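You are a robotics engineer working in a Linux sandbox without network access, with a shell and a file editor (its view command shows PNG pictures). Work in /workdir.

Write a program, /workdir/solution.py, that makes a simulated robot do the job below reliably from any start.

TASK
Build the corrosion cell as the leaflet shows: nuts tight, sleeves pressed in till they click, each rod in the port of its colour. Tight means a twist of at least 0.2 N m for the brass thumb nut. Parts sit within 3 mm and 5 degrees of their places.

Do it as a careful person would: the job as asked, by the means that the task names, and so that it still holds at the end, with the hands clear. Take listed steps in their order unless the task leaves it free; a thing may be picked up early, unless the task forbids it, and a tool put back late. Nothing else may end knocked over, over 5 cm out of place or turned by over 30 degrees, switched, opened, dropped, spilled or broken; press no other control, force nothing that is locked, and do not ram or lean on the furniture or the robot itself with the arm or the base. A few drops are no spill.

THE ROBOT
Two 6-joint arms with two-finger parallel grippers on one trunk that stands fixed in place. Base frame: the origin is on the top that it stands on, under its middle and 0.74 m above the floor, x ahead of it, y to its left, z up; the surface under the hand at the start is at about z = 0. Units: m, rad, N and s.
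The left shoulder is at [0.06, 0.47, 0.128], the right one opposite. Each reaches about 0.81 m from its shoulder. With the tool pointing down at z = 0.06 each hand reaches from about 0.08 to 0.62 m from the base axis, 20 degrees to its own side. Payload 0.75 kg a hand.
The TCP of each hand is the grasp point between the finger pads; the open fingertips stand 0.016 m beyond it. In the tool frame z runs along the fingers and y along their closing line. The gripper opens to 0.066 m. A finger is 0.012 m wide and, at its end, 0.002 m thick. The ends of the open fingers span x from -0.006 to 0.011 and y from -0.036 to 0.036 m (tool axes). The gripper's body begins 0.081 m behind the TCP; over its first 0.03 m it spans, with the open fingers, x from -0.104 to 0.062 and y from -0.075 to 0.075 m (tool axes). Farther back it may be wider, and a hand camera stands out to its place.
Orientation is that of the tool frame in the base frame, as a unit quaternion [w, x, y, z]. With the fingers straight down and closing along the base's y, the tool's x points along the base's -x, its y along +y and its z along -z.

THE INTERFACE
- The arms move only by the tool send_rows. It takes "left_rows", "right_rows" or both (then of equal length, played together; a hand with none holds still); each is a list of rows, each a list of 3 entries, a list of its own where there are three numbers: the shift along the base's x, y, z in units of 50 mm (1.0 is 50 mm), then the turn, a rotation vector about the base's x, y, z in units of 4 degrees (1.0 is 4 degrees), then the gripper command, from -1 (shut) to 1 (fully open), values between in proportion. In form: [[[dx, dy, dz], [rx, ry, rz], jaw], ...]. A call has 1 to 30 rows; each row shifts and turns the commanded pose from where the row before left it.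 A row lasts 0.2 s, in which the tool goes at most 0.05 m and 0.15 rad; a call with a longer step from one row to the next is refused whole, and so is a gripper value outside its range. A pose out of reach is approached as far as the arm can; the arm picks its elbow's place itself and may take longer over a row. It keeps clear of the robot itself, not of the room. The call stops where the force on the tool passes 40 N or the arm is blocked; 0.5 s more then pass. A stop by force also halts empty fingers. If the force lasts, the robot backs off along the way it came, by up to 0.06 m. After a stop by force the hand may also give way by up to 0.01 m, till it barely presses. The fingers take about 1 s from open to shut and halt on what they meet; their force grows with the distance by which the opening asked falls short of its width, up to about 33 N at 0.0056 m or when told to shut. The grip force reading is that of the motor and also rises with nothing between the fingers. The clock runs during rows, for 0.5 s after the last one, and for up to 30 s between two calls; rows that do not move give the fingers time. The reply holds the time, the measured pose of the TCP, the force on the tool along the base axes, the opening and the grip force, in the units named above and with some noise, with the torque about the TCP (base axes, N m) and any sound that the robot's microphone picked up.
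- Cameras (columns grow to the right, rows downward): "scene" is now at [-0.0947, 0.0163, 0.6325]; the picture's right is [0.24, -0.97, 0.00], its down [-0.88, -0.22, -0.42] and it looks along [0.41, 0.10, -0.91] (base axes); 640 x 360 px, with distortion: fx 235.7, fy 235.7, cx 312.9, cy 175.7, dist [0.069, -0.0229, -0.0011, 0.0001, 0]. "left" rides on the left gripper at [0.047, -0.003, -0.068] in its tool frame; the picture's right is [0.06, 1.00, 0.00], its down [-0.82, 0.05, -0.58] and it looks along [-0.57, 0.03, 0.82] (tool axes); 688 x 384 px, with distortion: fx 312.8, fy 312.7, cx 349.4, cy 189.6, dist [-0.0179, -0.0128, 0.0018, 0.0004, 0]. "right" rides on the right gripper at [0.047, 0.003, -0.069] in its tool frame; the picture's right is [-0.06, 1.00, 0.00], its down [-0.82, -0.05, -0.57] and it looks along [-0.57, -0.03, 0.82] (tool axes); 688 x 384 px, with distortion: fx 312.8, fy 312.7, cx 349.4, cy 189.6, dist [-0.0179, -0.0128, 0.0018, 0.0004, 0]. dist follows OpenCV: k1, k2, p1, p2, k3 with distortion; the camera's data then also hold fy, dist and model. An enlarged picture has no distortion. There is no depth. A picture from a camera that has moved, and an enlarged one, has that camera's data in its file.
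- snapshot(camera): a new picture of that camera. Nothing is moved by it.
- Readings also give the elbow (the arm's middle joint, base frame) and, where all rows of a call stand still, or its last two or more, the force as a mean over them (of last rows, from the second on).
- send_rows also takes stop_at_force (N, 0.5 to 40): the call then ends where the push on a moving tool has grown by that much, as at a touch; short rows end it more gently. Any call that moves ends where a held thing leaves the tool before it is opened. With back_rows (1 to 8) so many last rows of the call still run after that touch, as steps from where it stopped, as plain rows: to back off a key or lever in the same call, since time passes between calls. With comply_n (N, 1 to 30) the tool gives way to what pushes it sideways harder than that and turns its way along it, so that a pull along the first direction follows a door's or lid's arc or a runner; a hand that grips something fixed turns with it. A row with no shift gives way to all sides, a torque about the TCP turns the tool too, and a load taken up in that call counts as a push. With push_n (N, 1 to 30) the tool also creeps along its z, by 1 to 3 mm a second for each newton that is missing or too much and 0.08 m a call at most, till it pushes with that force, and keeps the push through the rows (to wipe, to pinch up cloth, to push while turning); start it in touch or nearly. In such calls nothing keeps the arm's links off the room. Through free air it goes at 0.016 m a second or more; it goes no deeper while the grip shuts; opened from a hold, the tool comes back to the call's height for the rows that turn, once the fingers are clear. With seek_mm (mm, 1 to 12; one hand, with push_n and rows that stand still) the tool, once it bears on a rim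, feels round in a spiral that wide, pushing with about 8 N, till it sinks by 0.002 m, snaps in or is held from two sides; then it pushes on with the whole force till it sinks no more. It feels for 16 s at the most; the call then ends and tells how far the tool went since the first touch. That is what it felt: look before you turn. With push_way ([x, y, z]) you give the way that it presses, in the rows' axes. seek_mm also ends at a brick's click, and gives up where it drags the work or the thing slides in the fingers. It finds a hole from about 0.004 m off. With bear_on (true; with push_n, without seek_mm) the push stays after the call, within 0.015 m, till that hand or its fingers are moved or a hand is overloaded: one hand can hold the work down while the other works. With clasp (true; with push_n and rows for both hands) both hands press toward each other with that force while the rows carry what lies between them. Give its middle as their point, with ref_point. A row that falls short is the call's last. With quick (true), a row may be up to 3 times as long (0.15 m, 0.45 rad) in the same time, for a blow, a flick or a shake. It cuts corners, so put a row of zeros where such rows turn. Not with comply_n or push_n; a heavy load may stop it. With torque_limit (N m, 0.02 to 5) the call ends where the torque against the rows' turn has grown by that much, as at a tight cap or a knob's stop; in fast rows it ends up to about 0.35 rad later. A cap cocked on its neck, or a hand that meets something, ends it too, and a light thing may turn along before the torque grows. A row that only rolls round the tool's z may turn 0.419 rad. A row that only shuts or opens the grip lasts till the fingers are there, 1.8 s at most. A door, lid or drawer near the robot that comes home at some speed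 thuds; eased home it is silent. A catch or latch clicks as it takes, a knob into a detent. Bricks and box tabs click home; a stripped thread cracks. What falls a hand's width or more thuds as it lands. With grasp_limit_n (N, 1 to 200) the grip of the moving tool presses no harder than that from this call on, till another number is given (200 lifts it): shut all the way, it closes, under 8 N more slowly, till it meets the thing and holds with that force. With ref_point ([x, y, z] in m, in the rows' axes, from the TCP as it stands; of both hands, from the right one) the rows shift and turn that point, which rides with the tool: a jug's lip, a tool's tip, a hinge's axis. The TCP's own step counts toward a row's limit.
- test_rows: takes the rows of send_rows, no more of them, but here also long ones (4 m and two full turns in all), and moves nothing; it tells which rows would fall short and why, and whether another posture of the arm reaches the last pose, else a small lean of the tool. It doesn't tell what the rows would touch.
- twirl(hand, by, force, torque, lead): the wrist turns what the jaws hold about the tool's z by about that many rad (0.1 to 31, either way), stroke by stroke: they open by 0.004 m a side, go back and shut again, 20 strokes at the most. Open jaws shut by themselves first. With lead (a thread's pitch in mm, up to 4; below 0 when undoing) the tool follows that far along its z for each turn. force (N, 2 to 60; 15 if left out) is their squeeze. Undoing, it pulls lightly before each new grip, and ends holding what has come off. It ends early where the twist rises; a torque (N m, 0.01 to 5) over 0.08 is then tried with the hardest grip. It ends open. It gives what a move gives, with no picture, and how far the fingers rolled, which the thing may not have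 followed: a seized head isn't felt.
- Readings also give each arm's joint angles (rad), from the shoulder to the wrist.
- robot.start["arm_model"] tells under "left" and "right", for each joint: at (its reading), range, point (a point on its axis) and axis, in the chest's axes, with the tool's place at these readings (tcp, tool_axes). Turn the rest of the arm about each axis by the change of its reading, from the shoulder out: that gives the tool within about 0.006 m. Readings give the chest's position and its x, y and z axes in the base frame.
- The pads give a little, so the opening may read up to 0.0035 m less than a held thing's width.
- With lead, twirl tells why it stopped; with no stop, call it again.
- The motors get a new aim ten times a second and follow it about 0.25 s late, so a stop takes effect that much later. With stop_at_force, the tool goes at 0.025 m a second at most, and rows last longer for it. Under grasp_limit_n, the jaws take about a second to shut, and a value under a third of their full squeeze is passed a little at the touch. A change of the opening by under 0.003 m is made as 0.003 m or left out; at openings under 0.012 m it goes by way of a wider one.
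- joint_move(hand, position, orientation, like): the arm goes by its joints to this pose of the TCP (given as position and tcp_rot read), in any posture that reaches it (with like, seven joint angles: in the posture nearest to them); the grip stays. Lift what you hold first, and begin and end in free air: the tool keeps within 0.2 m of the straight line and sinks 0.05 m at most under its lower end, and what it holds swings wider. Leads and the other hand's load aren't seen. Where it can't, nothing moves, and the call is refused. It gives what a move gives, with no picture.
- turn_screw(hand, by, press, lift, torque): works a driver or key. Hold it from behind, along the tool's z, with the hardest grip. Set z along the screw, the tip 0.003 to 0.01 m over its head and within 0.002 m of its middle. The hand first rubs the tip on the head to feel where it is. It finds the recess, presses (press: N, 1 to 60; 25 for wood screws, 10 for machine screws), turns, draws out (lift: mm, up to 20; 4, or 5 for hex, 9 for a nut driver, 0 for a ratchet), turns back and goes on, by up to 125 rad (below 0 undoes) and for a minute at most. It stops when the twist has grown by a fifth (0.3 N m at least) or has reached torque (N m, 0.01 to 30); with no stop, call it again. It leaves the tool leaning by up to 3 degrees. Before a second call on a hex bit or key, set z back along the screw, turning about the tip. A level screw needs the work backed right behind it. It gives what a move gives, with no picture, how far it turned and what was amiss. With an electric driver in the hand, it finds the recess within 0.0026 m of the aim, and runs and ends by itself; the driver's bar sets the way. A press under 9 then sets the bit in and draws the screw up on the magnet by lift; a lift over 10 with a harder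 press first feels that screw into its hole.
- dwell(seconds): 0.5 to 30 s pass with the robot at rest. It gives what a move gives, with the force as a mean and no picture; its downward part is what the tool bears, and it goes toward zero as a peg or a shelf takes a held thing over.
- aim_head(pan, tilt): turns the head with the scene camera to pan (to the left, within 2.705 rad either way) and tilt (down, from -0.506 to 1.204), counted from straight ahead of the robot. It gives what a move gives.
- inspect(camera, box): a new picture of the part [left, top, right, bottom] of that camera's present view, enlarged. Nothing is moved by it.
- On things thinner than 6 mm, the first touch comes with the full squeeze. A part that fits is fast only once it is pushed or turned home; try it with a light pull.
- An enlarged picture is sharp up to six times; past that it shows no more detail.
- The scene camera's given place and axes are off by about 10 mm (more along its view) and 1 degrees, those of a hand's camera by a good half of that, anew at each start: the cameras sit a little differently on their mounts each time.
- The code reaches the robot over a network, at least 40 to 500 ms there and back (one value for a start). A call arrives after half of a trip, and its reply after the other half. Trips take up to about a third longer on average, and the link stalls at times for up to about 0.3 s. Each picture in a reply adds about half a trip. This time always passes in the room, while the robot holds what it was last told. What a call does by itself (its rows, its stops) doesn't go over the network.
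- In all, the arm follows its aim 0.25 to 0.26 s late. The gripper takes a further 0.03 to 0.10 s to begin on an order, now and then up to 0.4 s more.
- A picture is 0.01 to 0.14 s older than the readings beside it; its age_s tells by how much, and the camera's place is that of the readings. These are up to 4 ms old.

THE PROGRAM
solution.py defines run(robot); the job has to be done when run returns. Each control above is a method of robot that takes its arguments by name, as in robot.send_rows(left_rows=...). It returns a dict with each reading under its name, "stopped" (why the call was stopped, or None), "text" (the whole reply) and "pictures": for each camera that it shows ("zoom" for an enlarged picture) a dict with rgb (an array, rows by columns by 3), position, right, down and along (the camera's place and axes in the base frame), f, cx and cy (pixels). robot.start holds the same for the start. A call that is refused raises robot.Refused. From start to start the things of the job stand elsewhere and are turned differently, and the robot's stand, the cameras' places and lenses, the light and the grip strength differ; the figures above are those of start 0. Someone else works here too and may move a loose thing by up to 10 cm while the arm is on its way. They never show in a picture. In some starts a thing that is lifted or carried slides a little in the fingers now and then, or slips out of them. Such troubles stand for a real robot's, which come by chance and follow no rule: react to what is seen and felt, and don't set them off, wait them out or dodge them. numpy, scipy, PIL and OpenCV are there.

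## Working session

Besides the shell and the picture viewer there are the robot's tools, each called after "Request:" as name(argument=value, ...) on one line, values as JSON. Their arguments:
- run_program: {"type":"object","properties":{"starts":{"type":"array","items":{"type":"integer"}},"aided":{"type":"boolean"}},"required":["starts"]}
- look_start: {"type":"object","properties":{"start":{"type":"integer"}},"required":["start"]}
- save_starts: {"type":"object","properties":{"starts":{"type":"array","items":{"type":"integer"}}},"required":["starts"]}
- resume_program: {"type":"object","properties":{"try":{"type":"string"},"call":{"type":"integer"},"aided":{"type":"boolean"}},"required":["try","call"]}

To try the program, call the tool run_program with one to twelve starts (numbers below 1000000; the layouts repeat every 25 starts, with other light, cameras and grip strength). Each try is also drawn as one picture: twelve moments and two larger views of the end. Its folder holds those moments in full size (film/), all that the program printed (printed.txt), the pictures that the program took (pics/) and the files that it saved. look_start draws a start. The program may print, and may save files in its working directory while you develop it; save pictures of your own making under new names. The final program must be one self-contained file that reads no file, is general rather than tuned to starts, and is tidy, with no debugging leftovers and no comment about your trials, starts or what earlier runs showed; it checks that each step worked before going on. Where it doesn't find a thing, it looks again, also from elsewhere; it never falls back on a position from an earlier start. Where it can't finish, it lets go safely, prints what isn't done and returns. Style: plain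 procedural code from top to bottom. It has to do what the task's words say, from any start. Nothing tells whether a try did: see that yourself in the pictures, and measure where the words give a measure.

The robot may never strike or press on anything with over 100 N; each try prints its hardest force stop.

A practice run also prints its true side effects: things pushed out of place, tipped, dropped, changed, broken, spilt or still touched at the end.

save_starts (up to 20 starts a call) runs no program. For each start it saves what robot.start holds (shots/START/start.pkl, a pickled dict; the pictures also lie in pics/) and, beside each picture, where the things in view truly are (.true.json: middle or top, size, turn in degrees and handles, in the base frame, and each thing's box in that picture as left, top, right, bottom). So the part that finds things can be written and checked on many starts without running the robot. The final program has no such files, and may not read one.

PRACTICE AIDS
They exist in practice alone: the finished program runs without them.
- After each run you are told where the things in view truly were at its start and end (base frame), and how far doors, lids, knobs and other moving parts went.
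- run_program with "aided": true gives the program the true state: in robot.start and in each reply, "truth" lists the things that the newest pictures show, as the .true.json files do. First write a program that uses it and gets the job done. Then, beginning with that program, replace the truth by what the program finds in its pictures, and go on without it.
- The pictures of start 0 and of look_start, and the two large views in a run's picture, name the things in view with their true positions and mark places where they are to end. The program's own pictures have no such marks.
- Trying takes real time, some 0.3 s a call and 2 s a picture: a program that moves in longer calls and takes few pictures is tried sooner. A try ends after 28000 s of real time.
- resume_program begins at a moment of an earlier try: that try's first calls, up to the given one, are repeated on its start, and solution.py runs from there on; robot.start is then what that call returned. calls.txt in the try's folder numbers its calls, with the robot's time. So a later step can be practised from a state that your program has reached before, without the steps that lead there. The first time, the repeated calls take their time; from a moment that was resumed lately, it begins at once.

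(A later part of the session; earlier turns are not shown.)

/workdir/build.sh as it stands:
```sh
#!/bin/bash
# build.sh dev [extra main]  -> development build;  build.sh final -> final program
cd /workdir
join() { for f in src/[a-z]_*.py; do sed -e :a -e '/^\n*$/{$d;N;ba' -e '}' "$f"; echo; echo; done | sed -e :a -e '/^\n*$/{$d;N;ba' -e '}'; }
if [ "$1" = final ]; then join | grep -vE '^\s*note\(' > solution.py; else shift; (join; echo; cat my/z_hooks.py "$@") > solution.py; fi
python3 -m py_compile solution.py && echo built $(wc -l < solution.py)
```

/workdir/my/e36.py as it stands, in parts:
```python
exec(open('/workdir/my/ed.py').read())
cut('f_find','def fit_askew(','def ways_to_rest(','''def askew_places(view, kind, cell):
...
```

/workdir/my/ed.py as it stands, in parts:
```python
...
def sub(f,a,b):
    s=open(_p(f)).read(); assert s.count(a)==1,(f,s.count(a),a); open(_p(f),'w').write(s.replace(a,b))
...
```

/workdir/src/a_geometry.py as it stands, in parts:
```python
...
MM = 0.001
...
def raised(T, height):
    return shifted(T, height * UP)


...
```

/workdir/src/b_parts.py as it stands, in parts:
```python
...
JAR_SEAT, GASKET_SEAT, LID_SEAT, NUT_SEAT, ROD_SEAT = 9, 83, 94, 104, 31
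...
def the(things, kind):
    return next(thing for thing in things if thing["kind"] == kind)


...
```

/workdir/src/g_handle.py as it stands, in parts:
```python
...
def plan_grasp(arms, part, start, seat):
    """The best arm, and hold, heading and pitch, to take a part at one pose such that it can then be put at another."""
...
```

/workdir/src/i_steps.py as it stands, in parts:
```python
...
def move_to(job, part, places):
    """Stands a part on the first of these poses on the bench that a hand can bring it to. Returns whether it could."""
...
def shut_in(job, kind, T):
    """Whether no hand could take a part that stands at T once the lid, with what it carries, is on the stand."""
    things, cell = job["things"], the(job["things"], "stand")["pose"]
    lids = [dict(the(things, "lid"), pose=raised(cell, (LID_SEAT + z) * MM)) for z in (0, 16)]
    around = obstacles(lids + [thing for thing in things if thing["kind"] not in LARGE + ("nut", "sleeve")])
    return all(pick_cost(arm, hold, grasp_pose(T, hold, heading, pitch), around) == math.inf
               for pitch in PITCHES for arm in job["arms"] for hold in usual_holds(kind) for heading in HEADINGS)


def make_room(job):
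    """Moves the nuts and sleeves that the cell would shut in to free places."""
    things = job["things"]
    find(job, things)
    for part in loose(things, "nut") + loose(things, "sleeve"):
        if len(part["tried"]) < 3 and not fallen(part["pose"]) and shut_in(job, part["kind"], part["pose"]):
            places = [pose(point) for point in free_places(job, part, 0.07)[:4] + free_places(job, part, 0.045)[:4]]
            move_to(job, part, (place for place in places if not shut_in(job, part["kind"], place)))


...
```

```bash
cd /workdir; cat src/g_handle.py; cat my/t_room.py
```

```text
# ---------------------------------------------------------------- measuring a part

def shows_colour(view, rod, T):
    """Whether the cap of a rod at T has the colour that it should have."""
    z = HANDLING[rod["kind"]]["height"]
    pixels = project(view, apply(T, lattice(-0.003, 0.003, -0.003, 0.003, z - 0.014, z + 0.002, 0.003)))
    hue, saturation, _ = cv2.cvtColor(sample(view["rgb"], pixels[None]), cv2.COLOR_RGB2HSV)[0].T
    right = (abs((hue - COLOURS[rod["colour"]][0] + 180) % 360 - 180) < 24) & (saturation > 0.18)
    return right.sum() >= 0.3 * in_sight(view, pixels).sum()


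def measure(arm, part, radius):
    """Finds a part within a radius of where it is thought to be. Returns its pose, or None."""
    kind, guess = part["kind"], part["pose"]
    view = look(arm, extent(kind, guess, radius))
    if arm["load"] is not None:
        arm["load"]["pose"] = hand_at(arm) @ arm["grip"]
    leans = fallen(guess) or askew(kind, guess)
    lean = 0.05 if leans else 0.02 if "rod" in kind else 0.01 if kind == "lid" else UPRIGHT
    slot = [([(0, 0, 0, RACK_DEPTH, 0.02)], guess)] if "rod" in kind and not fallen(guess) else []
    others = screens(arm["things"], part) + slot
    doubt = [0.003, 0.003, 0.0015, lean, lean, 0.05 if kind in KEYED else 0]
    T, share, _ = search_model(view, MODELS[kind], guess, radius, doubt, others)[0]
    if share < 0.75 and kind in KEYED:
        turned = [guess @ upright(0, 0, 0, turn * DEG) for turn in (-12, -6, 6, 12)]
        T, share, _ = search_model(view, MODELS[kind], guess, radius, doubt, others, turned, 8)[0]
    note('measure',part['name'],dbg(view,kind,(kind,T),others=others,T=T,guess=part['pose']),fmt(T),'%.2f'%share,'was',fmt(part['pose']),tru(kind,T))
    note('  above grain %.2f'%share_above_grain(view, MODELS[kind], T, others)) if kind=='jar' else 0
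    is_there = share_above_grain(view, MODELS[kind], T, others) > 0.3 if kind == "jar" else share > 0.42
    if not is_there or "rod" in kind and not shows_colour(view, part, T):
        return None
    return T if "rod" in kind or leans else upright(*T[:3, 3], yaw_of(T))


def is_taken(things, part, T):
    """Whether another small part is known to be where this one would be at T."""
    return any(length(head_of(t["kind"], t["pose"]) - head_of(part["kind"], T)) < 0.012 for t in things
               if t is not part and t["kind"] in SMALL and t["pose"] is not None)


def see_lie(arm, part, place):
    """Looks how a small part stands or lies near a place. Returns the evidence for it and its pose, or 0 and None."""
    kind, things, span = part["kind"], arm["things"], 0.07 if "rod" in part["kind"] else 0.025
    view = look(arm, place + lattice(-span, span, -span, span, 0, 0.025, 1))
    others = screens([thing for thing in things if thing is not part], {"pose": pose(place)})
    weight, T, share = fit_any_way(view, kind, place, ways_to_rest(things, part, place), others)
    note('lie',part['name'],dbg(view,'lie_'+kind,(kind,T),others=others,T=T,p=place),place*1e3,fmt(T),'tilt %.0f evidence %.0f share %.2f'%(tilt_of(T)/DEG,weight,share),tru(kind,T))
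    if "rod" in kind:
        weight *= 2 if shows_colour(view, part, T) else 0
    if is_taken(things, part, T) or share < 0.45 or weight < LEAST_EVIDENCE:
        return 0.0, None
    return weight, T if tilt_of(T) > LEAST_LEAN else upright(*head_of(kind, T)[:2], T[2, 3])


def check_lie(arm, part):
    """Makes sure that a small part has not fallen, or lies just as it seemed to."""
    seemed = part["pose"]
    _, T = see_lie(arm, part, place_under(part["kind"], seemed))
    if T is not None and (fallen(T) or fallen(seemed)):
        part["pose"] = T
        if T[:3, 2] @ seemed[:3, 2] < math.cos(15 * DEG):
            raise Trouble("the %s does not lie as it seemed to" % part["name"])


def locate(arm, part, radius):
    """Measures a part anew; one that is not there counts as lost."""
    set_pose(arm["things"], part, measure(arm, part, radius))
    if part["pose"] is None:
        raise Trouble("the %s is not where it was" % part["name"])


def see_load(arm):
    """Measures how the held part sits in the fingers. Returns how far it has slid since it was last seen."""
    kind, hold = arm["load"]["kind"], arm["hold"]
    view = look(arm, extent(kind, hand_at(arm) @ arm["grip"], 0.008))
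    hand, model = hand_at(arm), MODELS[kind]
    pinch = hand @ pose((0, 0, 0.008))
    part = inverse(pinch) @ hand @ arm["grip"]

    def edges_of(T, view):
        points, tangents, _ = outline(model, T @ part, view)
        return apply(part, points), tangents @ part[:3, :3].T

    def fit(slide, swing, lean, droop=0.0):
        doubt = [0.002, 0.001, 0.002, 0.4 * lean + 0.2 * abs(droop), lean, 0.03 if model["radius"] > 0.02 else 0]
        guess = pinch @ pose((0, 0, slide), rot_exp((-droop * np.sign(hold["aside"]), swing, 0)))
        T, share, _ = fit_edges([view], edges_of, guess, doubt, 0.003, model["faint"])
        return share - 0.3 * abs(swing) - 3 * max(0, slide - 0.003), T

    fits = [fit(*start) for start in [(0, 0, 0.006), (0.003, 0, 0.006), (0, 0, 0.05), (0.003, 0, 0.05),
                                      (0, 0.04, 0.05), (0, -0.04, 0.05)]]
    if max(share for share, _ in fits) < 0.55:
        fits += [fit(0.001, 0.12 * k, 0.08) for k in (-3, -2, -1, 1, 2, 3)]
        fits += [fit(slide, 0, 0.03, droop) for slide in np.arange(0.006, overlap(hold), 0.0035)[:5]
                 for droop in ((0, 0.08, 0.16, 0.24) if hold["aside"] else (0,))]
    share, T = max(fits, key=lambda entry: entry[0])
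    note('load',kind,dbg(view,'load_'+kind,(kind,T@part),T=T@part,hand=hand,grip=arm['grip'],width=arm['width'],hold=hold),'%.2f'%share,difference(pinch,T)*[1e3,1e3,1e3,57.3,57.3,57.3],fmt(T@part),tru(kind,T@part))
    if share < (0.3 if kind in SURE else 0.4):
        return 0.0
    arm["grip"] = inverse(hand) @ T @ part
    return length(difference(pinch, T)[:3])


# ---------------------------------------------------------------- choosing grips

HOVER = 0.045       # how far from a part the hand stops to look at it
LOOSE = 0.007       # how far the fingers open to let go
PAD_MIDDLE = 0.002  # along the tool's x
PITCHES = np.arange(-4, 10) * 5 * DEG


def grasp_pose(T, hold, heading, pitch):
    """The pose of a hand that has this hold on a part at T."""
    R, axis = tool_axes(heading, pitch), T[:3, 2]
    if askew(hold["kind"], T):
        R = T[:3, :3] @ rot_z(-yaw_of(T)) @ R
    elif fallen(T):
        R = rot_exp(np.cross(axis, R[:, 1]) * (axis @ R[:, 1]) * (-1 if hold["lengthwise"] else 1)) @ R
    pinch = apply(T, (0, 0, hold["height"])) + hold["aside"] * R[:, 1]
    hand = pose(pinch - R @ (PAD_MIDDLE, 0, TIP[2] - hold["depth"]), R)
    tips = apply(hand, FINGER_EDGES[1])[:, 2].min()
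    floor = max(0.0, lowest(hold["kind"], T)) + 2 * MM
    return raised(hand, max(0.0, floor - tips)) if hold["kind"] in SMALL else hand


def backed_off(T, distance):
    return shifted(T, -distance * T[:3, 2])


def pose_cost(arm, poses, opening, around, least=1.5 * MM):
    """How awkward or tight it is to move the hand between these poses; infinite if it cannot be done."""
    postures = [joints_for(arm, T) for T in poses]
    if any(q is None for q in postures) or np.ptp(postures, axis=0).max() > 1.2:
        return math.inf
    balls = hand_points(arm, opening)
    gap = min(clearance(arm["side"], q, T, balls, around) for q, T in zip(postures, poses))
    if gap < least:
        return math.inf
    room = min(0.025, *(room_at_base(arm["side"], q) for q in postures))
    return max(map(strain, postures)) + 0.01 / min(gap - least + 0.0025, 0.03) + (0.025 - room) / (room + 0.005)


def pick_cost(arm, hold, T, around):
    return pose_cost(arm, [T, backed_off(T, HOVER), raised(T, hold["lift"])], hold["opening"], around)


def place_cost(arm, hold, T, around, least=-0.5 * MM):
    askew = abs(T[2, 1])
    if T[2, 2] > -0.35 or askew > 0.2:
        return math.inf
    return 5 * askew + pose_cost(arm, [T, raised(T, hold["rise"])], hold["width"] + LOOSE, around, least)


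def repeat_cost(arm, part, heading, pitch):
    """What it costs to try a grip again that is like earlier ones on the same part."""
    alike = [p for side, h, p in part["tried"] if side == arm["side"] and abs(wrap(h - heading)) < 0.5]
    return sum(0.8 if abs(p - pitch) < 7 * DEG else 0.55 for p in alike)


def plan_grasp(arms, part, start, seat):
    """The best arm, and hold, heading and pitch, to take a part at one pose such that it can then be put at another."""
    kind, turn = part["kind"], yaw_of(seat) - yaw_of(start)
    around, liked = obstacles(arms[0]["things"], [part]), 15 * DEG if "rod" in kind else 0.0
    best = (math.inf, None, None)
    for pitch in sorted(PITCHES, key=lambda pitch: abs(pitch - liked - 0.01)):
        extra = 3 * abs(pitch - liked) + 12 * max(0, pitch - 20 * DEG)
        for arm in arms if extra + 0.6 < best[0] else ():
            for hold in usual_holds(kind):
                places = [place_cost(arm, hold, grasp_pose(seat, hold, h + turn, pitch), around) for h in HEADINGS]
                for heading, place in zip(HEADINGS, places if kind in KEYED else [min(places)] * len(places)):
                    if extra + place < best[0]:
                        T = grasp_pose(start, hold, heading, pitch)
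                        cost = extra + place + pick_cost(arm, hold, T, around) + repeat_cost(arm, part, heading, pitch)
                        best = (cost, arm, (hold, heading, pitch)) if cost < best[0] else best
    return best


def aslant_cost(arm, hold, T, around, least=0.0):
    return hold["cost"] + pose_cost(arm, [T, backed_off(T, HOVER)], hold["opening"], around, least)


def plan_righting(arms, part, targets, holds):
    """The best arm, and hold, heading and pitch, to take a part however it lies, and the target to bring it to."""
    T, around = part["pose"], obstacles(arms[0]["things"], [part])
    along = abs(np.array([tool_axes(heading)[:, 1] for heading in HEADINGS]) @ T[:3, 2])
    hows = [(hold, heading, pitch) for hold in holds for pitch in np.arange(-11, 12) * 5 * DEG
            for heading in HEADINGS[along > 0.98 if hold["lengthwise"] else along < 0.09]]
    picks = [(aslant_cost(arm, how[0], grasp_pose(T, *how), around) + repeat_cost(arm, part, *how[1:]), arm, how)
             for arm in arms for how in hows]
    best, considered = (math.inf, None, None, None), set()
    for cost, arm, how in sorted(picks, key=lambda entry: entry[0]):
        grip = inverse(grasp_pose(T, *how)) @ T
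        manner = (arm["side"], how[0]["height"], round(math.atan2(grip[0, 2], grip[2, 2]) / (5 * DEG)))
        for target in targets if cost + 0.3 < best[0] and manner not in considered else ():
            total = cost + min(place_cost(arm, how[0], target @ upright(0, 0, 0, turn) @ inverse(grip), around)
                               for turn in HEADINGS)
            best = (total, arm, how, target) if total < best[0] else best
        considered.add(manner)
    return best


def turned_to_suit(arm, seat):
    """The seat, turned about its axis as suits the arm best unless the held part is keyed."""
    part, around = arm["load"], obstacles(arm["things"], [arm["load"]])
    turns = [upright(0, 0, 0, turn) for turn in np.arange(1 if part["kind"] in KEYED else 72) * 5 * DEG]
    for least in (-0.5 * MM, -4 * MM):
        costs = [place_cost(arm, arm["hold"], seat @ turn @ inverse(arm["grip"]), around, least) for turn in turns]
        if min(costs) < math.inf:
            return turns[int(np.argmin(costs))]
    raise Trouble("the %s cannot be put in its place as it is held" % part["name"])


# ---------------------------------------------------------------- taking hold

def close_in(arm, T):
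    """Brings the hand from its hover onto a pose."""
    glide(arm, backed_off(T, 0.025))
    glide(arm, T, 0.008)
    settle(arm, T, 1.2 * MM, 1.2 * MM)
    note('closed in',fmt(inverse(T)@hand_at(arm)))
    if length((hand_at(arm) - T)[:3, 3]) > 0.004:
        raise Trouble("the %s hand does not get to its place" % arm["side"])


def grips(arm):
    return -0.0045 < arm["width"] - arm["hold"]["width"] < 0.003 and arm["width"] > 0.0018


def level_out(arm):
    """Raises the low side of a held part that lies askew, lest it jam on a stud."""
    T, radius = arm["load"]["pose"], MODELS[arm["load"]["kind"]]["radius"]
    level = raised(upright(*T[:3, 3], yaw_of(T)), 0.7 * radius * math.sin(tilt_of(T)))
    glide(arm, level @ inverse(arm["grip"]), 0.004)
    note('levelled',fmt(hand_at(arm)@arm['grip']),arm['force'])


def pick(arm, part, how, aslant=False):
    """Takes a part and lifts it, straight up or back along the fingers."""
    hold = how[0]
    arm["hold"], arm["opening"] = hold, hold["opening"]
    part["tried"].append((arm["side"], *how[1:]))
    travel(arm, backed_off(grasp_pose(part["pose"], *how), HOVER))
    if part["kind"] in ("nut", "sleeve") or "rod" in part["kind"] and fallen(part["pose"]):
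        check_lie(arm, part)
    locate(arm, part, 0.012)
    T = grasp_pose(part["pose"], *how)
    if aslant_cost(arm, hold, T, obstacles(arm["things"], [part]), -4 * MM) == math.inf:
        raise Trouble("there is less room round the %s than there seemed to be" % part["name"])
    close_in(arm, T)
    if not fallen(part["pose"]):
        locate(arm, part, 0.003)
    shut(arm)
    note('closed',arm['width'],arm['reply'][arm['side']+'_grip_force'])
    if not grips(arm):
        raise Trouble("the %s was missed" % part["name"])
    arm["load"], arm["grip"], part["home"] = part, inverse(hand_at(arm)) @ part["pose"], part["pose"]
    if askew(part["kind"], part["pose"]):
        level_out(arm)
    if aslant:
        glide(arm, raised(backed_off(hand_at(arm), HOVER), 0.01), 0.01)
    else:
        lift(arm, hold["lift"])
    learn_sag(arm, 1.0)
    if not grips(arm):
        raise Trouble("the %s slipped out" % part["name"])
    if see_load(arm) > 0.6 * overlap(hold):
        raise Trouble("the %s has slid far in the fingers" % part["name"])


# ---------------------------------------------------------------- putting down

def foot_at(arm, q=None):
    """The place of the held part's foot, or of the empty hand."""
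    return (hand_at(arm, q) @ (np.eye(4) if arm["load"] is None else arm["grip"]))[:3, 3]


def levers(arm, q):
    """How the held part's foot, or the empty hand, moves as each joint turns."""
    return np.array([foot_at(arm, q + 0.001 * joint) - foot_at(arm, q) for joint in np.eye(6)]) / 0.001


def dipped(arm, q, depth):
    """The posture q lowered at the shoulder alone, which moves things at its own height straight down."""
    return q + SHOULDER_JOINT * depth / length((foot_at(arm, q) - SHOULDER[arm["side"]])[:2])


def dip(arm, depth, step=0.003):
    """Lowers the hand, or with a depth below zero raises it, at the shoulder alone."""
    start = arm["aim"].copy()
    start[1] = arm["q"][1]
    path = [dipped(arm, start, d) for d in np.linspace(0, depth, 1 + math.ceil(abs(depth) / step))]
    lead = np.sign(depth) * SHOULDER_JOINT * friction(start)
    play_freely(arm, [q + lead for q in path + path[-1:]] + path[-1:])


def rub_in(arm, mouth, depth):
    """Presses lightly at the shoulder while waist and wrist circle, so that a part on the rim of its seat drops in."""
    start = arm["aim"].copy()
    start[1] = arm["q"][1]
    end, band = dipped(arm, start, depth), friction(start)
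    moves, miss = levers(arm, start)[[0, 4], :2], (foot_at(arm) - mouth[:3, 3])[:2]
    end[[0, 4]] -= np.linalg.lstsq(moves.T, miss * (1 - MM / max(length(miss), MM)), rcond=0.1)[0]
    radii = np.interp(np.arange(20), (0, 7, 13, 19), (1, 2.5, 2.5, 0)) * MM
    path = [end + (math.cos(a) * (band[0] + r / length(moves[0])), band[1], 0, 0,
                   math.sin(a) * (band[4] + r / max(length(moves[1]), 0.15)), 0)
            for a, r in zip(np.arange(20) * math.pi / 3, radii)]
    play_freely(arm, path + [end + SHOULDER_JOINT * band, end])


def come_down(arm, goal):
    """Shakes the joints to the middle of their friction just above a posture, and lowers the shoulder onto it."""
    band, above = friction(goal) + 0.0015, dipped(arm, goal, -0.004)
    play_freely(arm, [above + band * (a, -abs(a) - 0.5, a, a, a, a) for a in DITHER[2:]]
                + [goal + SHOULDER_JOINT * band] * 2 + [goal])


def line_up(arm, mouth):
    """Brings the held part to rest a little above the mouth of its seat, such that the shoulder can lower it in."""
    for attempt in range(8):
        come_down(arm, dipped(arm, need_joints(arm, mouth @ inverse(arm["grip"])), -0.005 if attempt else -0.008))
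        if attempt == 0:
            see_load(arm)
        else:
            look(arm)
        height = foot_at(arm)[2] - mouth[2, 3]
        miss = (foot_at(arm, dipped(arm, arm["q"], height)) - mouth[:3, 3])[:2]
        note('line_up',miss*1e3,'%.1f'%(height*1e3),(arm['q']-arm['aim'])*1e3)
        if length(miss) < (0.45 + 0.08 * attempt) * MM and height > 0.5 * MM:
            return
        learn_sag(arm, 0.8 if attempt == 0 else 0.4)


def enter(arm, mouth, depth):
    """Brings the held part this deep, and upright, into the mouth of its seat."""
    above = lambda: foot_at(arm)[2] - mouth[2, 3]
    leans = lambda: tilt_of(inverse(mouth) @ hand_at(arm) @ arm["grip"]) > 6 * DEG
    for _ in range(3):
        if above() < 0.002:
            lift(arm, 0.008 - above())
        glide(arm, raised(mouth, 0.012) @ inverse(arm["grip"]))
        line_up(arm, mouth)
        dip(arm, above() + depth + 0.001)
        note('dipped to %.1f of %.1f'%(above()*1e3,-depth*1e3),(foot_at(arm)-mouth[:3,3])*1e3,arm['force'])
        for push in (0.006, 0.009):
            if -0.6 * depth < above() < 2.5 * MM and not leans():
                rub_in(arm, mouth, push)
                see_load(arm)
                note('rubbed to %.1f'%(above()*1e3),(foot_at(arm)-mouth[:3,3])*1e3,arm['force'])
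        if above() < -0.55 * depth and not leans():
            return
    raise Trouble("the %s does not enter its seat" % arm["load"]["name"])


def lower(arm, seat, entry, rest):
    """Lowers the held part into a seat that it enters at one height and comes to rest in at another.

    A nut or a sleeve fits its seat closely and so shows how far the arm is off, which is allowed for from then on.
    """
    height = lambda: foot_at(arm)[2] - seat[2, 3]
    seat = shifted(seat, arm["drift"])
    enter(arm, raised(seat, entry), min(entry - rest, 0.01))
    if arm["load"]["kind"] in ("nut", "sleeve") and seat[2, 3] > 0.05:
        arm["drift"] = np.clip(arm["drift"] + 0.5 * (foot_at(arm) - seat[:3, 3]) * (1, 1, 0), -1.3 * MM, 1.3 * MM)
    for attempt in range(2):
        if attempt:
            glide(arm, raised(seat, height()) @ inverse(arm["grip"]))
            rub_in(arm, seat, 0.007)
            note('rubbed past to %.1f'%(height()*1e3))
        for beyond in (0.002, 0.006, 0.011):
            if height() > rest + 1.2 * MM:
                glide(arm, raised(seat, rest - beyond) @ inverse(arm["grip"]), 0.005)
                note('sink %.1f'%(height()*1e3),arm['force'],arm['width'])
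        if height() > rest + 3.5 * MM:
            see_load(arm)
        note('lowered to %.1f'%(height()*1e3),(foot_at(arm)-seat[:3,3])*1e3,'drift',arm['drift']*1e3)
        if height() < rest + 3.5 * MM:
            return
    raise Trouble("the %s sticks above its seat" % arm["load"]["name"])


def let_go(arm):
    """Eases the push without pulling at the part, opens the fingers and rises."""
    part = arm["load"]
    part["pose"] = hand_at(arm) @ arm["grip"]
    play_freely(arm, [dipped(arm, arm["q"], 0.002)] * 2)
    set_opening(arm, arm["hold"]["width"] + LOOSE)
    arm["load"] = None
    lift(arm, 0.05)


def set_down(arm, place):
    """Puts the held part on the bench, or stands a rod in its slot of the rack."""
    part = arm["load"]
    place = place if fallen(place) else upright(*place[:3, 3], yaw_of(place))
    travel(arm, raised(place, arm["hold"]["lift"]) @ inverse(arm["grip"]))
    if "rod" in part["kind"] and not fallen(place):
        lower(arm, place, RACK_DEPTH, 0.0)
    else:
        see_load(arm)
        T = raised(place, 0.008) @ inverse(arm["grip"])
        glide(arm, T)
        settle(arm, T, 2 * MM, 3 * MM)
        dip(arm, foot_at(arm)[2] - place[2, 3] + 0.004)
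        note('set down',(foot_at(arm)-place[:3,3])*1e3,arm['force'])
    let_go(arm)
    part["pose"] = place


def set_down_here(arm):
    """Lowers the held part onto whatever is under it, and lets go."""
    T = hand_at(arm, arm["aim"])
    play(arm, straight_path(arm, raised(T, -foot_at(arm)[2] - 0.003), 0.005), stop_at_force=6)
    let_go(arm)


def back_off(arm):
    """Frees a hand after trouble: it puts back what it still holds, and rises."""
    part = arm["load"]
    if part is not None and not grips(arm):
        part["pose"] = arm["load"] = None
    if arm["load"] is not None:
        lift(arm, arm["hold"]["rise"] if foot_at(arm)[2] < 0.13 else 0.02)
        see_load(arm)
        set_down(arm, part["home"])
    elif not arm["parked"]:
        set_opening(arm, min(FULL_OPENING, max(arm["opening"], arm["width"] + LOOSE)))
        lift(arm, 0.05)
exec(open('/workdir/my/dev.py').read())
import time,re
def note(*a): print('   ',*a)
def pick(arm,part,how): print('    pick',part['kind'],part['pose'][:2,3]*1e3); raise Trouble('x')
find=lambda *a:None
for d in ('067_start49','067_start74','065_start261','058_start236','065_start275'):
    d='/workdir/runs/'+d; L=open(d+'/log.txt').read()
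    m=re.search(r"\[(\d+)\|[^\n]*STEP install_next \['jar'\]",L)
    job=pickle.load(open(f'{d}/states/{m.group(1)}.pkl','rb'))['job']; things=job['things']
    job['things'][:]=[t for t in things if t['pose'] is not None or t['kind']=='lid']
    print(d[-12:],len(job['things']),fmt(the(things,'stand')['pose'])); t0=time.time()
    try: make_room(job)
    except Trouble: pass
    print('    %.1f s'%(time.time()-t0))
```

```bash
cd /workdir; cat > my/e39.py <<'EOF'
exec(open('/workdir/my/ed.py').read())
sub('i_steps','''for z in (0, 16)]
''','''for z in {0, 16 * (kind == "sleeve")}]
''') if False else None
sub('i_steps','''    lids = [dict(the(things, "lid"), pose=raised(cell, (LID_SEAT + z) * MM)) for z in (0, 16)]
''','''    heights = (LID_SEAT, LID_SEAT + 16) if kind == "sleeve" else (LID_SEAT,)
    lids = [dict(the(things, "lid"), pose=raised(cell, z * MM)) for z in heights]
''')
sub('i_steps','''            move_to(job, part, (place for place in places if not shut_in(job, part["kind"], place)))
''','''            places.sort(key=lambda place: plan_grasp(job["arms"], part, part["pose"], place)[0])
            move_to(job, part, (place for place in places if not shut_in(job, part["kind"], place)))
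''')
EOF
cat my/ed.py; python3 my/e39.py && ./build.sh dev && time python3 my/t_room.py
```

```text
import glob as _g
def _p(f): return _g.glob('/workdir/src/'+f+'*')[0]
def sub(f,a,b):
    s=open(_p(f)).read(); assert s.count(a)==1,(f,s.count(a),a); open(_p(f),'w').write(s.replace(a,b))
def cut(f,start,end,new):
    s=open(_p(f)).read(); i=s.index(start); j=len(s) if end is None else s.index(end,i); open(_p(f),'w').write(s[:i]+new+s[j:])
built 2680
/067_start49 21 (375.9 -6.5 0.0 | tilt 0.00 0.00 yaw -3.00)
    PLAN NEARER right [90. 20.] 2.749356732922214 (240.0 0.0 0.0 | tilt 0.00 0.00 yaw 0.00)
    pick sleeve [494.52 -29.87]
    19.3 s
/067_start74 21 (376.2 -5.6 0.0 | tilt 0.00 0.00 yaw -2.85)
    PLAN NEARER right [90. 20.] 2.8054358819545855 (240.0 0.0 0.0 | tilt 0.00 0.00 yaw 0.00)
    pick sleeve [494.86 -28.39]
    22.2 s
065_start261 21 (247.1 -3.7 0.0 | tilt 0.00 0.00 yaw -2.81)
    1.5 s
058_start236 21 (247.1 -3.6 0.0 | tilt 0.00 0.00 yaw -2.82)
    1.5 s
065_start275 21 (156.8 -61.7 0.0 | tilt 0.00 0.00 yaw 25.23)
    0.2 s
real	0m45.717s
user	0m42.028s
sys	0m2.964s
```

```bash
cd /workdir; cp -r src my/backup/src_e39
```

```text
(no output)
```

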